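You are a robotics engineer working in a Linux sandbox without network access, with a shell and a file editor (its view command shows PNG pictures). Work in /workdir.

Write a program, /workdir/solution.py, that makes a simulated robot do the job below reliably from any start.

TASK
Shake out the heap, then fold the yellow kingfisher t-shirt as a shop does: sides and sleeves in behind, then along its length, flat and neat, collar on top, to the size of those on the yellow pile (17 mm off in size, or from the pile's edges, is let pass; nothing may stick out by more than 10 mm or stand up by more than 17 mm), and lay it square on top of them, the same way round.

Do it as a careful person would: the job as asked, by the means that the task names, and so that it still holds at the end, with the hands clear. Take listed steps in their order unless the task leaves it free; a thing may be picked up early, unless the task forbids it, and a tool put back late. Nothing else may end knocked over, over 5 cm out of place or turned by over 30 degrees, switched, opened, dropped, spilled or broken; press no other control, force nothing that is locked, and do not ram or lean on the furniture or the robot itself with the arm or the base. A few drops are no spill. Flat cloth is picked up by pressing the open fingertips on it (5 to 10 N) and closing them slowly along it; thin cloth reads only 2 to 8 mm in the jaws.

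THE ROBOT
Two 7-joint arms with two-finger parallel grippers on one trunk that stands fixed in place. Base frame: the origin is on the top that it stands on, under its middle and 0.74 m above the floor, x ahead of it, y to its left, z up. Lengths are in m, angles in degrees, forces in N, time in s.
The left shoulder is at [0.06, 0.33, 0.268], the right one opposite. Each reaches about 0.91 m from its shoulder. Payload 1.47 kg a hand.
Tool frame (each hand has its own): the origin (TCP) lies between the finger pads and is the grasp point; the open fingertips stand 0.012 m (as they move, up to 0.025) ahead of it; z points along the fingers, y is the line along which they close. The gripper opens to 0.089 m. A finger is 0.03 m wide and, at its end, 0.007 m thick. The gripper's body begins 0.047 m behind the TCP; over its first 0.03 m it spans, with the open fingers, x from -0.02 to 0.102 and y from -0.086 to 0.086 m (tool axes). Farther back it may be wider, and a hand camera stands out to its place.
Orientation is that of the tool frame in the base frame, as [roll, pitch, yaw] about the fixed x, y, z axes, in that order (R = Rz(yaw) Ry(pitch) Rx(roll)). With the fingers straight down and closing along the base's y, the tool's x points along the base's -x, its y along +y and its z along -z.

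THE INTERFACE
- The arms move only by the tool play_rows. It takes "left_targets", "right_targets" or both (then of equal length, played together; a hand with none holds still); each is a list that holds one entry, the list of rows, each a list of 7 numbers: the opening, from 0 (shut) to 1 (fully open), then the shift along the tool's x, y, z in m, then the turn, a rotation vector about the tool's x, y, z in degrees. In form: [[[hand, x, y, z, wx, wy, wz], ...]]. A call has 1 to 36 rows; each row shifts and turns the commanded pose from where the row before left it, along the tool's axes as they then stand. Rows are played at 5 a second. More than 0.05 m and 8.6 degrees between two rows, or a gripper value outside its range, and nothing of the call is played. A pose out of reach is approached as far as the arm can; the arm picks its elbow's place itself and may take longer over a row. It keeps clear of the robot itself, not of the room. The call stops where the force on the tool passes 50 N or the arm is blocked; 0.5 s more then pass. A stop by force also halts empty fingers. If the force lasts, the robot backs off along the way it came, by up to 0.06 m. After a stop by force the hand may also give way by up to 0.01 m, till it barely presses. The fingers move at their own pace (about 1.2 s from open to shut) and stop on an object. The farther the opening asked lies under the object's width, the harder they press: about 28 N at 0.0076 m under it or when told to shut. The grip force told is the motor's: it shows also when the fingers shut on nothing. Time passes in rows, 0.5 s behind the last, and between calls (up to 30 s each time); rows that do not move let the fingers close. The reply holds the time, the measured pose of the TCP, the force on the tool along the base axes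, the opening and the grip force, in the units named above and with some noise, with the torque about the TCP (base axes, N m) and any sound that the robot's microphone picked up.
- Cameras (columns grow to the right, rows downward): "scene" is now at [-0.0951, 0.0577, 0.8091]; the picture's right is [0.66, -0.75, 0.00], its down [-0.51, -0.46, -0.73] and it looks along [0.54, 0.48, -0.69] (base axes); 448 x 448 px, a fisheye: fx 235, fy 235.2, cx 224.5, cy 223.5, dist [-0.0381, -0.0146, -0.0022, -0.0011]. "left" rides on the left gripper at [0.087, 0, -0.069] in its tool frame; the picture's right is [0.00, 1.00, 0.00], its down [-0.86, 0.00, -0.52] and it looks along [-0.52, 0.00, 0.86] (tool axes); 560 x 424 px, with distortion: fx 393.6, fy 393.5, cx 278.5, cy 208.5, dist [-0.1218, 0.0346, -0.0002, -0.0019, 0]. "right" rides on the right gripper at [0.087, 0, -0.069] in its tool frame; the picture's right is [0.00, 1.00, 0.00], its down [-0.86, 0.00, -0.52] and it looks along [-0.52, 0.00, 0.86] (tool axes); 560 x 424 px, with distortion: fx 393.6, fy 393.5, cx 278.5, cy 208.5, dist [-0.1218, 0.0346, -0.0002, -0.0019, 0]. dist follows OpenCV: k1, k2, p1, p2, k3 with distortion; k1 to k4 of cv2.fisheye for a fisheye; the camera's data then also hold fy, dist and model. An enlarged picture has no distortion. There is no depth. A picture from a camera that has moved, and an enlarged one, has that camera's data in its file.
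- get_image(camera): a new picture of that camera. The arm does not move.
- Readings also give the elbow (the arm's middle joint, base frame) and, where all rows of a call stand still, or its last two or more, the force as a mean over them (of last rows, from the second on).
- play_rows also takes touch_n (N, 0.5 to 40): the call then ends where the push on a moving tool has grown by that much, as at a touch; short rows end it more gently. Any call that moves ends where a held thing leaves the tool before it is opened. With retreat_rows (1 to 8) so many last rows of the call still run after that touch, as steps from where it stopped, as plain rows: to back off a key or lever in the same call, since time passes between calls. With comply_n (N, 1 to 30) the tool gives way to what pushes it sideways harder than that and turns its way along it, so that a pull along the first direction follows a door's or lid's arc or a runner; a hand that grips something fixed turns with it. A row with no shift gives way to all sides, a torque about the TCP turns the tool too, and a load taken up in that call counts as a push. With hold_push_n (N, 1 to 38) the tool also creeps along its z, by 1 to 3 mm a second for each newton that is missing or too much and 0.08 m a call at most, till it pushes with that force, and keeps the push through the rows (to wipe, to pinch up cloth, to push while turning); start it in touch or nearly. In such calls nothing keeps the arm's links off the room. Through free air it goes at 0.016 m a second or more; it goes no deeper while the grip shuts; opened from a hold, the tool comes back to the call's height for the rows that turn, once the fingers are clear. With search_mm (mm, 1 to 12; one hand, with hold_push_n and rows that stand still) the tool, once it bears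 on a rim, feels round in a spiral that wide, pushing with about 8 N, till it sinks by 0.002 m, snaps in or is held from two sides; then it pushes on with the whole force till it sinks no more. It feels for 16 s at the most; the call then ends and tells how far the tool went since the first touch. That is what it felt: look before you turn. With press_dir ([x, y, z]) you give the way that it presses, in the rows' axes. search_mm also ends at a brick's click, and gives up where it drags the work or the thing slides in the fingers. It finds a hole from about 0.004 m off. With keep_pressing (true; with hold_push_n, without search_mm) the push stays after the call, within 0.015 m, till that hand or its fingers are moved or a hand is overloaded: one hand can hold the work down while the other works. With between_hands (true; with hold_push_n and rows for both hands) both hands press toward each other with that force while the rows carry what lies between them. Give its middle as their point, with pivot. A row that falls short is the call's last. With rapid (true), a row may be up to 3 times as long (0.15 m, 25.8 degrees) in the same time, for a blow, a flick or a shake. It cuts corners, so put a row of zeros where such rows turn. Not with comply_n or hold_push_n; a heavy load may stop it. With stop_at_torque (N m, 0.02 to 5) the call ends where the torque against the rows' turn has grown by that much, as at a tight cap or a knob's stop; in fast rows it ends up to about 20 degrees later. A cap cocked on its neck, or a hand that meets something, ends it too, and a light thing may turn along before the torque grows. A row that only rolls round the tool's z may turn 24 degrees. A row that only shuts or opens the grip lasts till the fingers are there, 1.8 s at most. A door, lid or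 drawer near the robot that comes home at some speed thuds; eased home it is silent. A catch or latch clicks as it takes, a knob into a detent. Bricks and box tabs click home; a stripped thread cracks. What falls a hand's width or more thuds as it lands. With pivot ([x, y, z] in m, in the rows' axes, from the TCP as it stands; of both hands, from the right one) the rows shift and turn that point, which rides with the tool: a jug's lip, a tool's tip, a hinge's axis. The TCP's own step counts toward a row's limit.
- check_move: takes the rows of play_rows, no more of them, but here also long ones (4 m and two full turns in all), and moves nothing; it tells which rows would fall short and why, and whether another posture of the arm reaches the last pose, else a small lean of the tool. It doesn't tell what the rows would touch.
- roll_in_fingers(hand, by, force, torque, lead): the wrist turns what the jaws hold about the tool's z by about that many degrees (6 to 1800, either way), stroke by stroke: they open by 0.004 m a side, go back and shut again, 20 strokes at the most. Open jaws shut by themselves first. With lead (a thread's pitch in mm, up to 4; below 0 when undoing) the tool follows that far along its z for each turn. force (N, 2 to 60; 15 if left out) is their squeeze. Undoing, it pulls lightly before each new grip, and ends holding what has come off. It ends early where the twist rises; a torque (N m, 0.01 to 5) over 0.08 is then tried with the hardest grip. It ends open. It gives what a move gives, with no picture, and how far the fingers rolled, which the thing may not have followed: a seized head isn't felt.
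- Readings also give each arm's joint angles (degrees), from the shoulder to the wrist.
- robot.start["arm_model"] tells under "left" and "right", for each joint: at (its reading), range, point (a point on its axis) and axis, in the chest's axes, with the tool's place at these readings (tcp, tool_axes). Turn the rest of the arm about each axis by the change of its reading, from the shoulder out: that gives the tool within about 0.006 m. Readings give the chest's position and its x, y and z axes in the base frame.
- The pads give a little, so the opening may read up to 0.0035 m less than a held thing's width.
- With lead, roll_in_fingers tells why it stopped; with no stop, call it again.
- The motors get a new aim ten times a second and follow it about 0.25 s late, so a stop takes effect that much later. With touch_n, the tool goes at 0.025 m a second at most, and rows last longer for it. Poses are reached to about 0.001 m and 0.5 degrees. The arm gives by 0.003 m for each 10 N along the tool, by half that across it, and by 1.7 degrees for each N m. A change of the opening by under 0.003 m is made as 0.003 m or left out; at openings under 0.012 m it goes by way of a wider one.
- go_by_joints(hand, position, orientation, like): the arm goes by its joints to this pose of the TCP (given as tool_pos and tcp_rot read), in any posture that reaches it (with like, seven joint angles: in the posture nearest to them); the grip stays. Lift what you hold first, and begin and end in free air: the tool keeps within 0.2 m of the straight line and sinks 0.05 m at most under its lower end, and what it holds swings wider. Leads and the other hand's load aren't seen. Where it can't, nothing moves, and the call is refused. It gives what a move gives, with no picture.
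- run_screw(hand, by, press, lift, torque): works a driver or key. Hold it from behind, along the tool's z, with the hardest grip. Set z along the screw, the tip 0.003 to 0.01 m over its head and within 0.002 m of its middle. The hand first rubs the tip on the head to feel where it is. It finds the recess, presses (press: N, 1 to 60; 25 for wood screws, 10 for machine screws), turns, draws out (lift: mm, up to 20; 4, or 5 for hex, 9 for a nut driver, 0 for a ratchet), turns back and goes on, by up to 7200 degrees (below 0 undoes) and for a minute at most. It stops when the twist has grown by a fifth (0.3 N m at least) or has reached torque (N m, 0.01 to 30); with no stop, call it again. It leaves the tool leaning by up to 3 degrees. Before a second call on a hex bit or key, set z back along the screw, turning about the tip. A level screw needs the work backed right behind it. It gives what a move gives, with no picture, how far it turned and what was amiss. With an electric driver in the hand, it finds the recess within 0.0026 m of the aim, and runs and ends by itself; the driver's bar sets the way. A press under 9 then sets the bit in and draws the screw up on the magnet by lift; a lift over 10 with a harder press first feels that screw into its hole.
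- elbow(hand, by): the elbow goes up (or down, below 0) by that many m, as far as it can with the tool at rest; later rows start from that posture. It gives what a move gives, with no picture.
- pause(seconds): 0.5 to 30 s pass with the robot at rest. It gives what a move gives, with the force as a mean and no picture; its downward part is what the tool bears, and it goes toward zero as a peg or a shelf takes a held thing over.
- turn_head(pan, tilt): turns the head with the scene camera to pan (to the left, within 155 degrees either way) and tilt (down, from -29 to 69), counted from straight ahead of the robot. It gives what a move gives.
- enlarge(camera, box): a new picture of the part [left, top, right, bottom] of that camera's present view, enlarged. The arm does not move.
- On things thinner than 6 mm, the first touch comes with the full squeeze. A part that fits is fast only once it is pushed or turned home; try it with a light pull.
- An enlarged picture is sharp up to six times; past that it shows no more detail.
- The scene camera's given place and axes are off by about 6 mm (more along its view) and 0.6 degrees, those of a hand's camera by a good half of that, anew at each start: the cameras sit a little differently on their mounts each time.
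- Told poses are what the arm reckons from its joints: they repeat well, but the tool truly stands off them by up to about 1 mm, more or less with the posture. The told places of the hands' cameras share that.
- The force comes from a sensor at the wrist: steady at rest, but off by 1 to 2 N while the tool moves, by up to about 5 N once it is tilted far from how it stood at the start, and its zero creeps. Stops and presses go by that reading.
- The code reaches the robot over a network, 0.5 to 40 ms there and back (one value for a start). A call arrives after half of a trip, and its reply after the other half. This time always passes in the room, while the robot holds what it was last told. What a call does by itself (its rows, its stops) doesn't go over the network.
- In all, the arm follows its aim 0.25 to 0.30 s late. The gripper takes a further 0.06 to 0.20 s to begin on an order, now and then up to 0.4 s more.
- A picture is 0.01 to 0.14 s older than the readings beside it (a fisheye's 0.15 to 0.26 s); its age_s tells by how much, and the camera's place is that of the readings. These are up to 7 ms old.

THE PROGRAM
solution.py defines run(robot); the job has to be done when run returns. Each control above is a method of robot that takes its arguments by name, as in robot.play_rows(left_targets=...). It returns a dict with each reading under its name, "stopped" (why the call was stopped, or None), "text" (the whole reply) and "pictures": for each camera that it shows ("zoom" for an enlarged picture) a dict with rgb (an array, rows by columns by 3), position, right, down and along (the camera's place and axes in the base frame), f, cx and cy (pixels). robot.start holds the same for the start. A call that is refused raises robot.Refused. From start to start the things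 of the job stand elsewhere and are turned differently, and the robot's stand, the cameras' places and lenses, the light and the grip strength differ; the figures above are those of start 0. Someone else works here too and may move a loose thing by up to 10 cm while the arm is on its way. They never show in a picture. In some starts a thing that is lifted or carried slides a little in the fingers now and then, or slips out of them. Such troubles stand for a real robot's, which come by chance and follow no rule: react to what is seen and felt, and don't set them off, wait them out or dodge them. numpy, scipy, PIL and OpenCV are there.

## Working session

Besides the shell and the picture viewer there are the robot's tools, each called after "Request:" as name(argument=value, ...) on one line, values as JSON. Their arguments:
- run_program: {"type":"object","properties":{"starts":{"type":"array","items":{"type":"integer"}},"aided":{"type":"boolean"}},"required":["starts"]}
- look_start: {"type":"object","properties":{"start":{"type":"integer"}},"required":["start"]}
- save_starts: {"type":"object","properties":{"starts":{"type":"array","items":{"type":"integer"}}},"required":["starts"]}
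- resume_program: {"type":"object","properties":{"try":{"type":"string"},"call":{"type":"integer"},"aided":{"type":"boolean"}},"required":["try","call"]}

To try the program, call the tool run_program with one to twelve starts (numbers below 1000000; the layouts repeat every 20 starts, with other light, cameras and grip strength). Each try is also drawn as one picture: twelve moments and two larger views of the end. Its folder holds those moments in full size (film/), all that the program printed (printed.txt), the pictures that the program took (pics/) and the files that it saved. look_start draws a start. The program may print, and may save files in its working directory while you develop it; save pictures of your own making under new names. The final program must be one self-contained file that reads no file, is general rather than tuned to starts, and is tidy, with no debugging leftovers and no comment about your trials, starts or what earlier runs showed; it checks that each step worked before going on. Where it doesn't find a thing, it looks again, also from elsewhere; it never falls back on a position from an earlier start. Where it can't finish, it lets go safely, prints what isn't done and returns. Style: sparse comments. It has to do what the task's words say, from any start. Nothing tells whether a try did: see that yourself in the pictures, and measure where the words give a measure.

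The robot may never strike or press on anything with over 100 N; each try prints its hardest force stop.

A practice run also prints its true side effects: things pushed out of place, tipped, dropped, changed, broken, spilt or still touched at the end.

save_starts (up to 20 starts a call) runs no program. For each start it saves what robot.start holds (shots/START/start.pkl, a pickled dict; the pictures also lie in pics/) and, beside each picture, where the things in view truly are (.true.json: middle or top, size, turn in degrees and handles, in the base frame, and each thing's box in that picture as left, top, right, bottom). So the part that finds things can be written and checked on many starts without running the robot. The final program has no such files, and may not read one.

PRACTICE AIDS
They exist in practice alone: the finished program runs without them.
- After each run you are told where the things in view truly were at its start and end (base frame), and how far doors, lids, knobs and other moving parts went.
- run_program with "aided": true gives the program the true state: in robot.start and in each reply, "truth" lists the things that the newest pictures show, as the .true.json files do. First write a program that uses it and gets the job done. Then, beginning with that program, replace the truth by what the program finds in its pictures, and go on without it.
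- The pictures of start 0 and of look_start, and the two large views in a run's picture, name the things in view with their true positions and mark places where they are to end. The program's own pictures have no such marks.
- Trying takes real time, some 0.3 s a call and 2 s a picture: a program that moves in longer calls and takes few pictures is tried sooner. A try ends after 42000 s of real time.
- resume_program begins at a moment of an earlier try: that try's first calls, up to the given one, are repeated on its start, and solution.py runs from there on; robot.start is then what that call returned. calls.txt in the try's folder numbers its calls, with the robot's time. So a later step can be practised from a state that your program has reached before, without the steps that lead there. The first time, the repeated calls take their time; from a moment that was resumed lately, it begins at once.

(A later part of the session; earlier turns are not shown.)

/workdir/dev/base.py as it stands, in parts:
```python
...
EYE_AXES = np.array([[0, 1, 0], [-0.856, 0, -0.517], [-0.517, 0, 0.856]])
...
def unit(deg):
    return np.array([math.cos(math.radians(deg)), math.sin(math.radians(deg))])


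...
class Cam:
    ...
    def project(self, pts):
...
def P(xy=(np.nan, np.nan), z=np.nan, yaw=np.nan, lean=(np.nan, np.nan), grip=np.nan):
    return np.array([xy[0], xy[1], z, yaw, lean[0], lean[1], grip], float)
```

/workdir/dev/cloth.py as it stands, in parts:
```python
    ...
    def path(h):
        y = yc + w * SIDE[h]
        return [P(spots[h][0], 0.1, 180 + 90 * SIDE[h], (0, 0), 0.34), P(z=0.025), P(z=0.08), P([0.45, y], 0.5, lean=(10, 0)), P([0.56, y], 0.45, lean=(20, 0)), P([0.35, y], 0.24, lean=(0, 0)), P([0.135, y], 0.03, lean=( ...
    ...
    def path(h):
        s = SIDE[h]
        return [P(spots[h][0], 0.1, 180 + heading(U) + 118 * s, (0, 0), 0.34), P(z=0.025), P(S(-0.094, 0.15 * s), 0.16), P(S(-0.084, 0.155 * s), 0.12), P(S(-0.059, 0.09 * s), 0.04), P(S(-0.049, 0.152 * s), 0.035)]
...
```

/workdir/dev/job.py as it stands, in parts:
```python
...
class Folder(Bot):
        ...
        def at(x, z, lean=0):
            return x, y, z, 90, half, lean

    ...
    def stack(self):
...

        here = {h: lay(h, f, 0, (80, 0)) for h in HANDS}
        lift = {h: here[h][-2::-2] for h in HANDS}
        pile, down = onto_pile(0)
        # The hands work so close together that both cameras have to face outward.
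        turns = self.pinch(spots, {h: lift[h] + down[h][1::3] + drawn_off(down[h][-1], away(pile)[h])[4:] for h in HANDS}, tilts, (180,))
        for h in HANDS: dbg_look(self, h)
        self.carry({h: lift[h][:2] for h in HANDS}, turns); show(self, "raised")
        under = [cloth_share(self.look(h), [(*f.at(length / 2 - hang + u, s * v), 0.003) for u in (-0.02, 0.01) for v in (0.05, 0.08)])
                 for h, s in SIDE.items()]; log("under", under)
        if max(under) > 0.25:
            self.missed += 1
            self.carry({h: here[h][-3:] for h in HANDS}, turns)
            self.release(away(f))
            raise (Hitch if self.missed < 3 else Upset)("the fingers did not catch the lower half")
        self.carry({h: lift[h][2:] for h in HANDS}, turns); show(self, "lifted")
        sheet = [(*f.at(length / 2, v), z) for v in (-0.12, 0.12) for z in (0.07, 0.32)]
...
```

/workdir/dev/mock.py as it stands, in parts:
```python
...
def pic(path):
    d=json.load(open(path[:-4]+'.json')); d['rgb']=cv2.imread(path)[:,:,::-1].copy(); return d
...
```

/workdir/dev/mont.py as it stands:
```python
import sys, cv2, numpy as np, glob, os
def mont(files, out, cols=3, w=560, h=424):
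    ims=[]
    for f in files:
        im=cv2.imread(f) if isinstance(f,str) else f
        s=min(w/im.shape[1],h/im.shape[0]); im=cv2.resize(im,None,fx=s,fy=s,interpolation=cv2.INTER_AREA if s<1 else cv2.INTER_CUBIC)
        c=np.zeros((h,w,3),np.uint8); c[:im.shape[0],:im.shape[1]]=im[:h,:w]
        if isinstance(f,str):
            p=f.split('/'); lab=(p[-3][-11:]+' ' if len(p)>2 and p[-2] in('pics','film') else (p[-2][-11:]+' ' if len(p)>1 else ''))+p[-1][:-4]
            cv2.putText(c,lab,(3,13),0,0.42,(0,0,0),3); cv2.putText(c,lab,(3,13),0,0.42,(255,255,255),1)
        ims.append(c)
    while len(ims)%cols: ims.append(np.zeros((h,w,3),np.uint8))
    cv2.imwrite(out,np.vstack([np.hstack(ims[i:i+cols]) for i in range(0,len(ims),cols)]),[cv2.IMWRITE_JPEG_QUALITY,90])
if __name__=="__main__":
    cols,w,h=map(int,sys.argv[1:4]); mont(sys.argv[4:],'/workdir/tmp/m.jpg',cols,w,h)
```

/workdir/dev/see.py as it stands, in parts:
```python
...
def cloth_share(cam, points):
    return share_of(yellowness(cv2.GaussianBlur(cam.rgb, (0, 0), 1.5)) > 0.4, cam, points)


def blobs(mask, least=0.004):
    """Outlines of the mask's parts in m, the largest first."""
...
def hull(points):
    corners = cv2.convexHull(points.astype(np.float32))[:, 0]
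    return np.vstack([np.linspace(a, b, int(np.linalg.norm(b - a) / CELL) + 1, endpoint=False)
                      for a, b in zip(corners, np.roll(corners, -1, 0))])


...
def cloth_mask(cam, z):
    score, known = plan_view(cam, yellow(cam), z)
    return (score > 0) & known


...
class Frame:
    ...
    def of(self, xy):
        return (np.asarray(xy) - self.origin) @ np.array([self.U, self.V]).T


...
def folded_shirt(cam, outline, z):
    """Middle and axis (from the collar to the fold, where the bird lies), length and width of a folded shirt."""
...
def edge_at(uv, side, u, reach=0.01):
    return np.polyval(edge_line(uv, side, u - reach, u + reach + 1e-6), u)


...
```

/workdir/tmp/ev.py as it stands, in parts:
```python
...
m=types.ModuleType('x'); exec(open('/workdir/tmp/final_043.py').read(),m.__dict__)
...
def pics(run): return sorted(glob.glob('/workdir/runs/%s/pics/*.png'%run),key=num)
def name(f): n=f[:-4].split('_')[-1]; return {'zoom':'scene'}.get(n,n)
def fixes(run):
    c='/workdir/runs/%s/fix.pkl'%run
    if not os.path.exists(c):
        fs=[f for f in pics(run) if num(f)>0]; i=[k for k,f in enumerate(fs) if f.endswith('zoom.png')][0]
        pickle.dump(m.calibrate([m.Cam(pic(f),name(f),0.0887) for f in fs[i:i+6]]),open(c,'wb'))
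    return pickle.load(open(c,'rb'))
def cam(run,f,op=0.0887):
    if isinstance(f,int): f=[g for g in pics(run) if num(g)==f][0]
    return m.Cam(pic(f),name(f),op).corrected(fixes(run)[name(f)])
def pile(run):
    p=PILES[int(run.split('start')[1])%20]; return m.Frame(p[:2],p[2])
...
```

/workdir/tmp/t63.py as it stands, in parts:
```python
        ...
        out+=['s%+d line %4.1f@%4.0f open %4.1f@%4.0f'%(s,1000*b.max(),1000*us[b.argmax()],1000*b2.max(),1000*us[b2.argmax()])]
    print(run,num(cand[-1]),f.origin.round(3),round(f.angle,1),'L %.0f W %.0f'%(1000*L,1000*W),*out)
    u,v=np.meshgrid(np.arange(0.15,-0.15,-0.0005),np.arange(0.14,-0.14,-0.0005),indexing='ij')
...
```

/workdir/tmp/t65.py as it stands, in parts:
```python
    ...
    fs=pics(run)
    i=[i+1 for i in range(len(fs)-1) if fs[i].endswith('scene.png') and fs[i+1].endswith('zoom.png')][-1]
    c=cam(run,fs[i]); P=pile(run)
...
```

View /workdir/tmp/m.jpg

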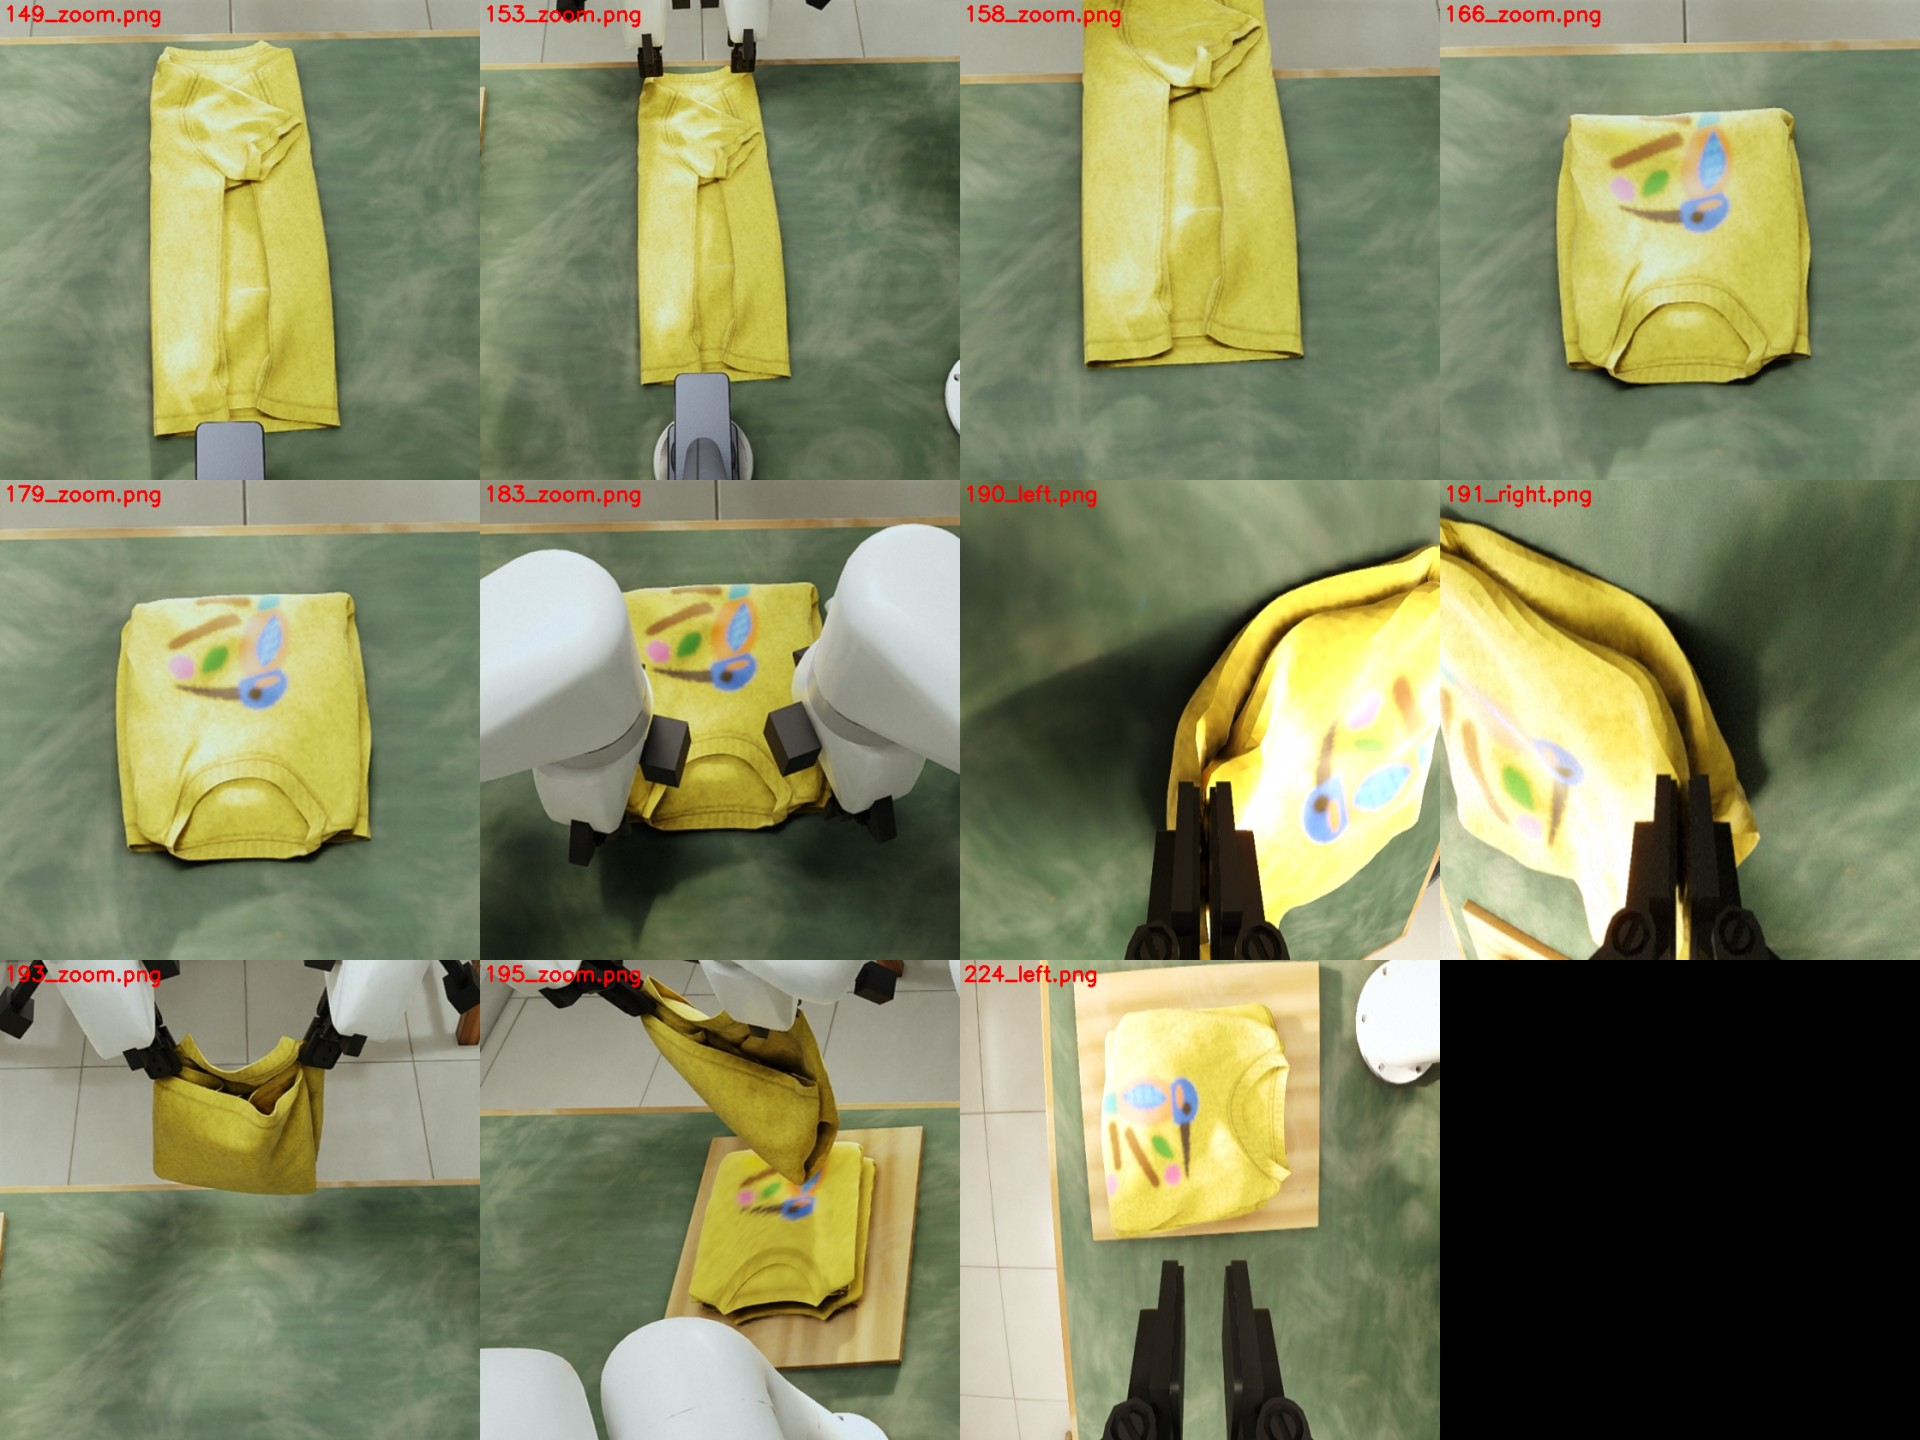

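```bash
cd /workdir && cat > tmp/t67.py <<'EOF'
import sys; sys.path.insert(0,'/workdir/tmp')
from ev import *
ims=[]
for run in sys.argv[1:]:
    run=run.replace('runs/','').strip('/')
    fs=pics(run)
    i=[i+1 for i in range(len(fs)-1) if fs[i].endswith('scene.png') and fs[i+1].endswith('zoom.png')][-1]
    c=cam(run,fs[i]); P=pile(run)
    o=[o for o in m.blobs(m.cloth_mask(c,0.01)) if np.linalg.norm(o.mean(0)-P.origin)>0.2][0]
    f,L,W=m.folded_shirt(c,m.hull(o),0.01)
    o=[o for o in m.blobs(m.cloth_mask(c,0.002)) if np.linalg.norm(o.mean(0)-P.origin)>0.2][0]
    k=fs.index([s for s in fs[i+1:] if s.endswith('zoom.png')][1]); out=''
    u,v=np.meshgrid(np.arange(-0.04,-0.135,-0.0005),np.arange(0.11,-0.11,-0.0005),indexing='ij')
    pts=np.dstack([f.origin+u[...,None]*f.U+v[...,None]*f.V,np.full(u.shape,0.002)])
    im=np.ascontiguousarray(cv2.remap(c.rgb,c.project(pts).astype(np.float32),None,cv2.INTER_LINEAR)[:,:,::-1])
    for p,s in ((fs[k-2],1),(fs[k-1],-1)):
        h=m.Cam(pic(p),name(p),0.005); tip=h.pos+(np.array([0,0,m.TIP])-m.EYE)@m.EYE_AXES.T@h.R
        tu,tv=f.of(tip[:2]); hang=(L/2-tu)/0.959; line=L/2-hang
        hem=m.edge_at(f.of(o)[:,::-1],-1,s*0.076,0.008)
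        under=m.cloth_share(cam(run,p,0.005),[(*f.at(line + u, s * v), 0.003) for u in (-0.02, 0.01) for v in (0.05, 0.08)]) if hasattr(m,'cloth_share') else -1
        out+=' | line-from-tips %2.0f edge bite %2.0f v %3.0f'%(1000*(line+L/2),1000*(line-hem),1000*tv)
        for d in (0,-0.047):
            n=m.unit(-18*s); q=np.array([line,tv])+d*n; t=m.unit(90-18*s)*0.015
            cv2.line(im,*[(int(220-a[1]*2000),int((-0.04-a[0])*2000)) for a in (q-t,q+t)],(0,0,255),1)
    print(run,'L %.0f W %.0f'%(1000*L,1000*W),out)
    cv2.putText(im,run,(140,18),0,0.6,(0,0,0),2); ims.append(im)
mont.mont(ims,'/workdir/tmp/m.jpg',4,440,190)
EOF
python3 tmp/t67.py runs/048_* runs/049_* runs/055_* runs/051_*; grep -A2 "## lifted" runs/048_*/log.txt | grep -oE "start6..|  [lr] |op [0-9.]+ [0-9.]+" | tr '\n' ' ' | sed -E 's/(start6..) start6../\n\1/g'
```

```text
048_start622 L 223 W 178  | line-from-tips 58 edge bite 48 v  68 | line-from-tips 58 edge bite 33 v -67
048_start625 L 224 W 180  | line-from-tips 61 edge bite 43 v  67 | line-from-tips 63 edge bite 44 v -67
048_start626 L 222 W 179  | line-from-tips 53 edge bite 43 v  67 | line-from-tips 52 edge bite 43 v -68
048_start628 L 220 W 185  | line-from-tips 53 edge bite 41 v  68 | line-from-tips 52 edge bite 35 v -66
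048_start632 L 225 W 186  | line-from-tips 57 edge bite 46 v  66 | line-from-tips 57 edge bite 42 v -68
048_start634 L 224 W 179  | line-from-tips 60 edge bite 44 v  67 | line-from-tips 59 edge bite 40 v -67
048_start637 L 225 W 187  | line-from-tips 60 edge bite 37 v  66 | line-from-tips 59 edge bite 39 v -67
048_start639 L 224 W 183  | line-from-tips 60 edge bite 45 v  66 | line-from-tips 59 edge bite 44 v -66
049_start720 L 223 W 186  | line-from-tips 58 edge bite 36 v  68 | line-from-tips 59 edge bite 37 v -68
049_start721 L 220 W 182  | line-from-tips 53 edge bite 40 v  67 | line-from-tips 52 edge bite 34 v -67
049_start723 L 221 W 182  | line-from-tips 57 edge bite 45 v  67 | line-from-tips 57 edge bite 36 v -67
049_start724 L 219 W 183  | line-from-tips 52 edge bite 42 v  67 | line-from-tips 52 edge bite 48 v -68
049_start727 L 225 W 183  | line-from-tips 55 edge bite 45 v  66 | line-from-tips 55 edge bite 45 v -67
049_start734 L 226 W 181  | line-from-tips 65 edge bite 41 v  66 | line-from-tips 65 edge bite 45 v -66
055_start829 L 229 W 178  | line-from-tips 65 edge bite 49 v  68 | line-from-tips 64 edge bite 42 v -68
055_start830 L 222 W 178  | line-from-tips 57 edge bite 40 v  66 | line-from-tips 57 edge bite 42 v -66
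055_start831 L 226 W 184  | line-from-tips 61 edge bite 32 v  66 | line-from-tips 61 edge bite 39 v -65
055_start833 L 222 W 184  | line-from-tips 56 edge bite 40 v  69 | line-from-tips 56 edge bite 38 v -69
055_start835 L 225 W 178  | line-from-tips 65 edge bite 50 v  67 | line-from-tips 64 edge bite 42 v -66
055_start836 L 220 W 177  | line-from-tips 61 edge bite 43 v  67 | line-from-tips 62 edge bite 45 v -66
051_start723 L 216 W 179  | line-from-tips 53 edge bite 46 v  67 | line-from-tips 54 edge bite 39 v -67

start622   l  op 0.0065 12.3 start622   r  op 0.004 25.4 
start625   l  op 0.0059 14.9 start625   r  op 0.004 28.2 
start626   l  op 0.0065 8.9 start626   r  op 0.0061 8.9 
start628   l  op 0.004 27.7 start628   r  op 0.004 28.1 
start632   l  op 0.0056 17.9 start632   r  op 0.0036 26.0 
start634   l  op 0.0047 27.7 start634   r  op 0.0043 27.8 
start637   l  op 0.0048 18.8 start637   r  op 0.0048 28.4 
start639   l  op 0.0055 17.9 start639   r  op 0.0048 17.8 
```

View /workdir/tmp/m.jpg

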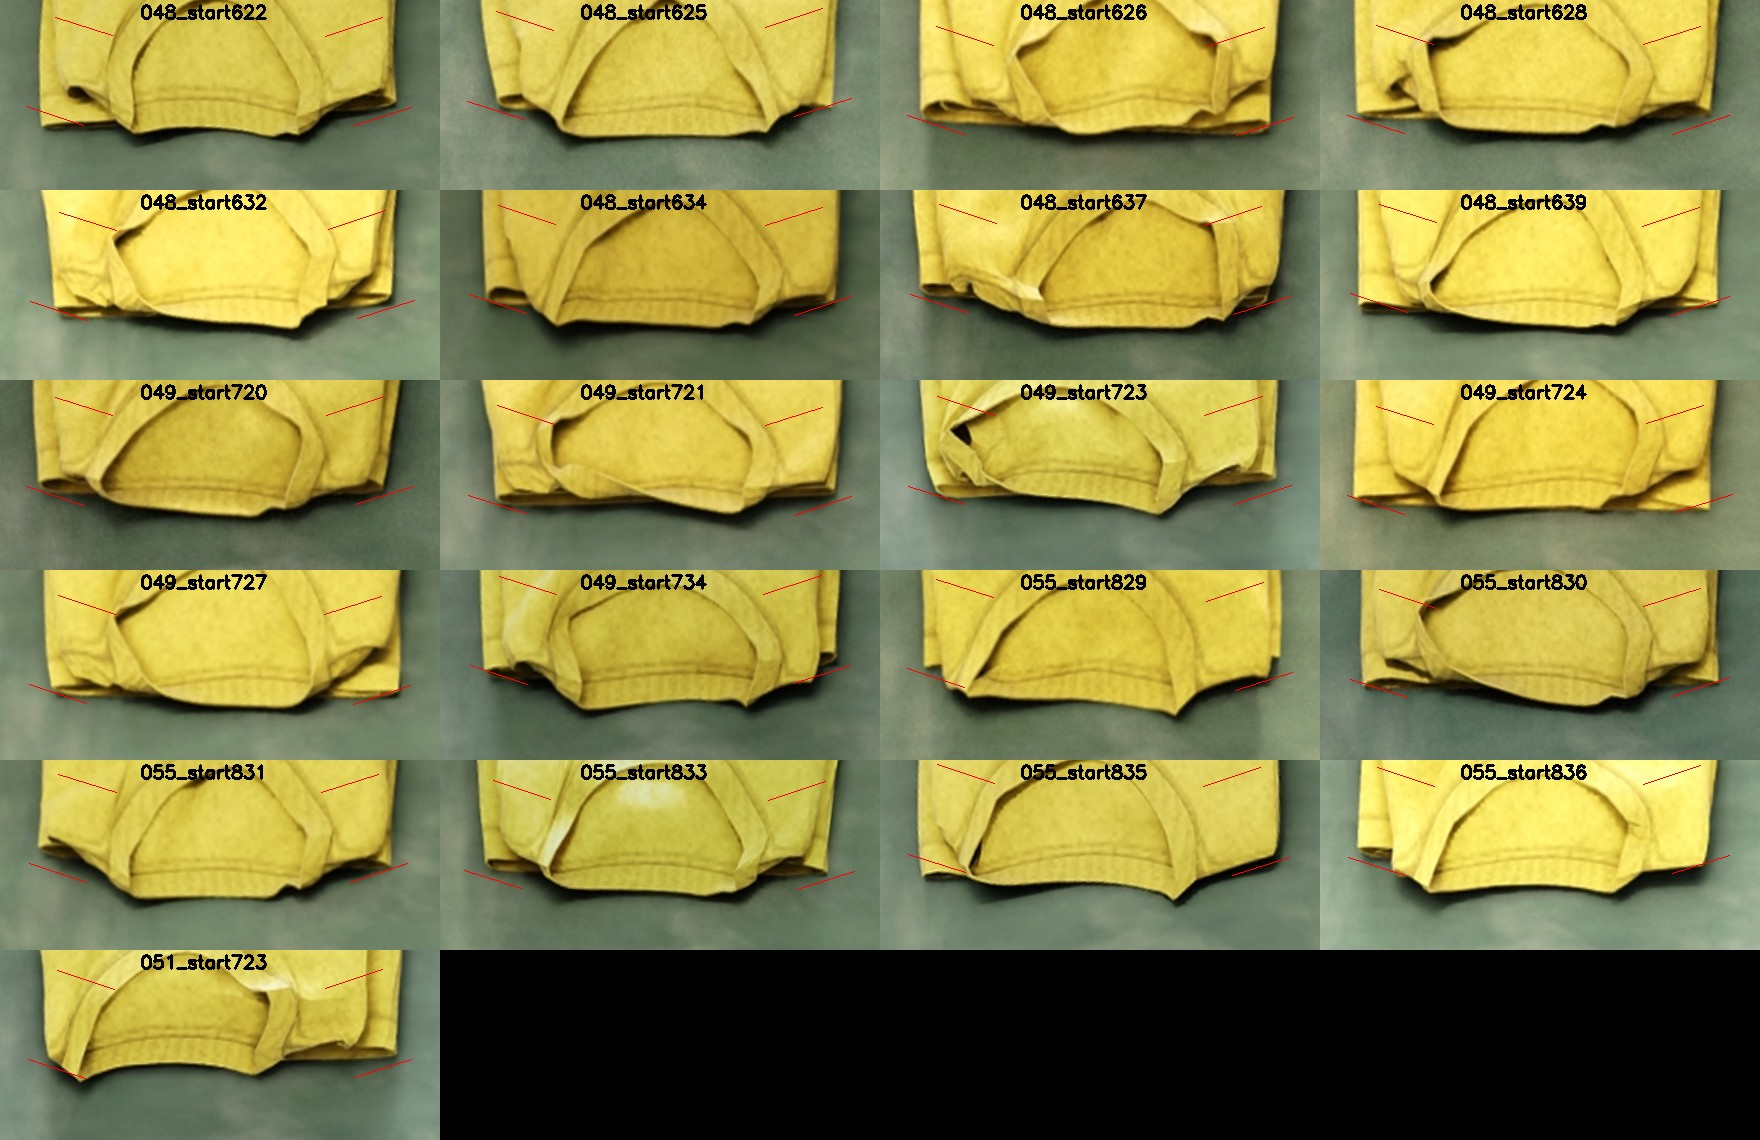

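```bash
cd /workdir && python3 - <<'EOF'
import re,glob
for p in sorted(glob.glob('runs/048_*/log.txt')+glob.glob('runs/05[014]_*/log.txt')):
    L=open(p).read().split('\n'); i=max(k for k,l in enumerate(L) if l.startswith('hem behind')); s=p[5:17]
    for k in range(i,len(L)):
        m=re.match(r'## (pressed|shut|still closing|raised|lifted|laid)',L[k])
        if m:
            s+=' | '+m.group(1)[:5]
            for l in L[k+1:k+3]:
                o=re.search(r'F \[.*, (.*)\] op ([0-9.]+) ([0-9.]+)',l)
                s+=(' Fz%2.0f'%float(o.group(1)) if m.group(1) in('pressed','shut','still closing') else '')+('' if m.group(1)=='pressed' else ' %.1f/%2.0f'%(1000*float(o.group(2)),float(o.group(3))))
    print(s)
EOF
python3 - <<'EOF'
import sys; sys.path.insert(0,'/workdir/tmp')
from ev import *
m2=types.ModuleType('x'); exec(open('/workdir/tmp/final_055.py').read(),m2.__dict__)
ims=[]
for run in sorted(glob.glob('/workdir/runs/04[89]_*')+glob.glob('/workdir/runs/055_*')):
    run=run.split('/')[-1]; fs=pics(run)
    i=[i+1 for i in range(len(fs)-1) if fs[i].endswith('scene.png') and fs[i+1].endswith('zoom.png')][-1]
    k=fs.index([s for s in fs[i+1:] if s.endswith('zoom.png')][1])
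    im=np.hstack([cv2.imread(fs[k-2])[40:,130:430],cv2.imread(fs[k-1])[40:,130:430]]); cv2.putText(im,run,(4,24),0,0.8,(0,0,255),2); ims.append(im)
mont.mont(ims,'/workdir/tmp/m.jpg',4,480,307)
EOF
```

```text
048_start622 | press Fz 1 Fz 1 | shut Fz 9 7.2/14 Fz12 4.4/25 | raise 6.5/12 4.0/26 | lifte 6.5/12 4.0/25 | laid 6.1/12 4.0/26
048_start625 | press Fz 2 Fz 1 | shut Fz10 6.4/16 Fz13 4.8/23 | raise 5.9/15 4.0/28 | lifte 5.9/15 4.0/28 | laid 5.3/28 4.0/28
048_start626 | press Fz 0 Fz 1 | shut Fz 8 6.8/10 Fz16 8.0/12 | raise 6.5/10 6.5/ 9 | lifte 6.5/ 9 6.1/ 9 | laid 6.1/ 9 6.1/ 9
048_start628 | press Fz 1 Fz 1 | shut Fz13 4.4/28 Fz10 4.4/28 | raise 4.0/28 4.0/28 | lifte 4.0/28 4.0/28 | laid 4.0/28 4.0/28
048_start632 | press Fz 2 Fz 2 | shut Fz14 6.8/20 Fz12 3.6/25 | raise 5.6/18 3.6/26 | lifte 5.6/18 3.6/26 | laid 5.3/17 3.6/26
048_start634 | press Fz 3 Fz 1 | shut Fz 9 5.9/15 Fz14 5.9/14 | raise 4.7/29 4.3/28 | lifte 4.7/28 4.3/28 | laid 4.3/28 4.3/28
048_start637 | press Fz 1 Fz 2 | shut Fz10 5.2/20 Fz12 4.8/28 | raise 4.8/19 4.8/28 | lifte 4.8/19 4.8/28 | laid 4.4/18 4.8/28
048_start639 | press Fz 1 Fz 1 | shut Fz 9 5.5/19 Fz13 5.3/20 | raise 5.5/18 4.8/18 | lifte 5.5/18 4.8/18 | laid 5.3/18 4.8/18
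050_start723 | press Fz 1 Fz 1 | shut Fz11 6.9/18 Fz17 3.6/17 | raise 6.0/16 2.7/28
051_start723 | press Fz 2 Fz 4 | shut Fz12 7.5/15 Fz17 4.5/23 | raise 6.3/13 3.6/28 | lifte 6.3/12 3.3/28 | laid 4.8/28 3.3/28
054_start723 | press Fz 3 Fz 2 | shut Fz14 7.5/19 Fz17 6.3/15 | raise 6.3/16 3.9/28 | lifte 6.3/15 3.9/28 | laid 5.1/28 3.9/28
```

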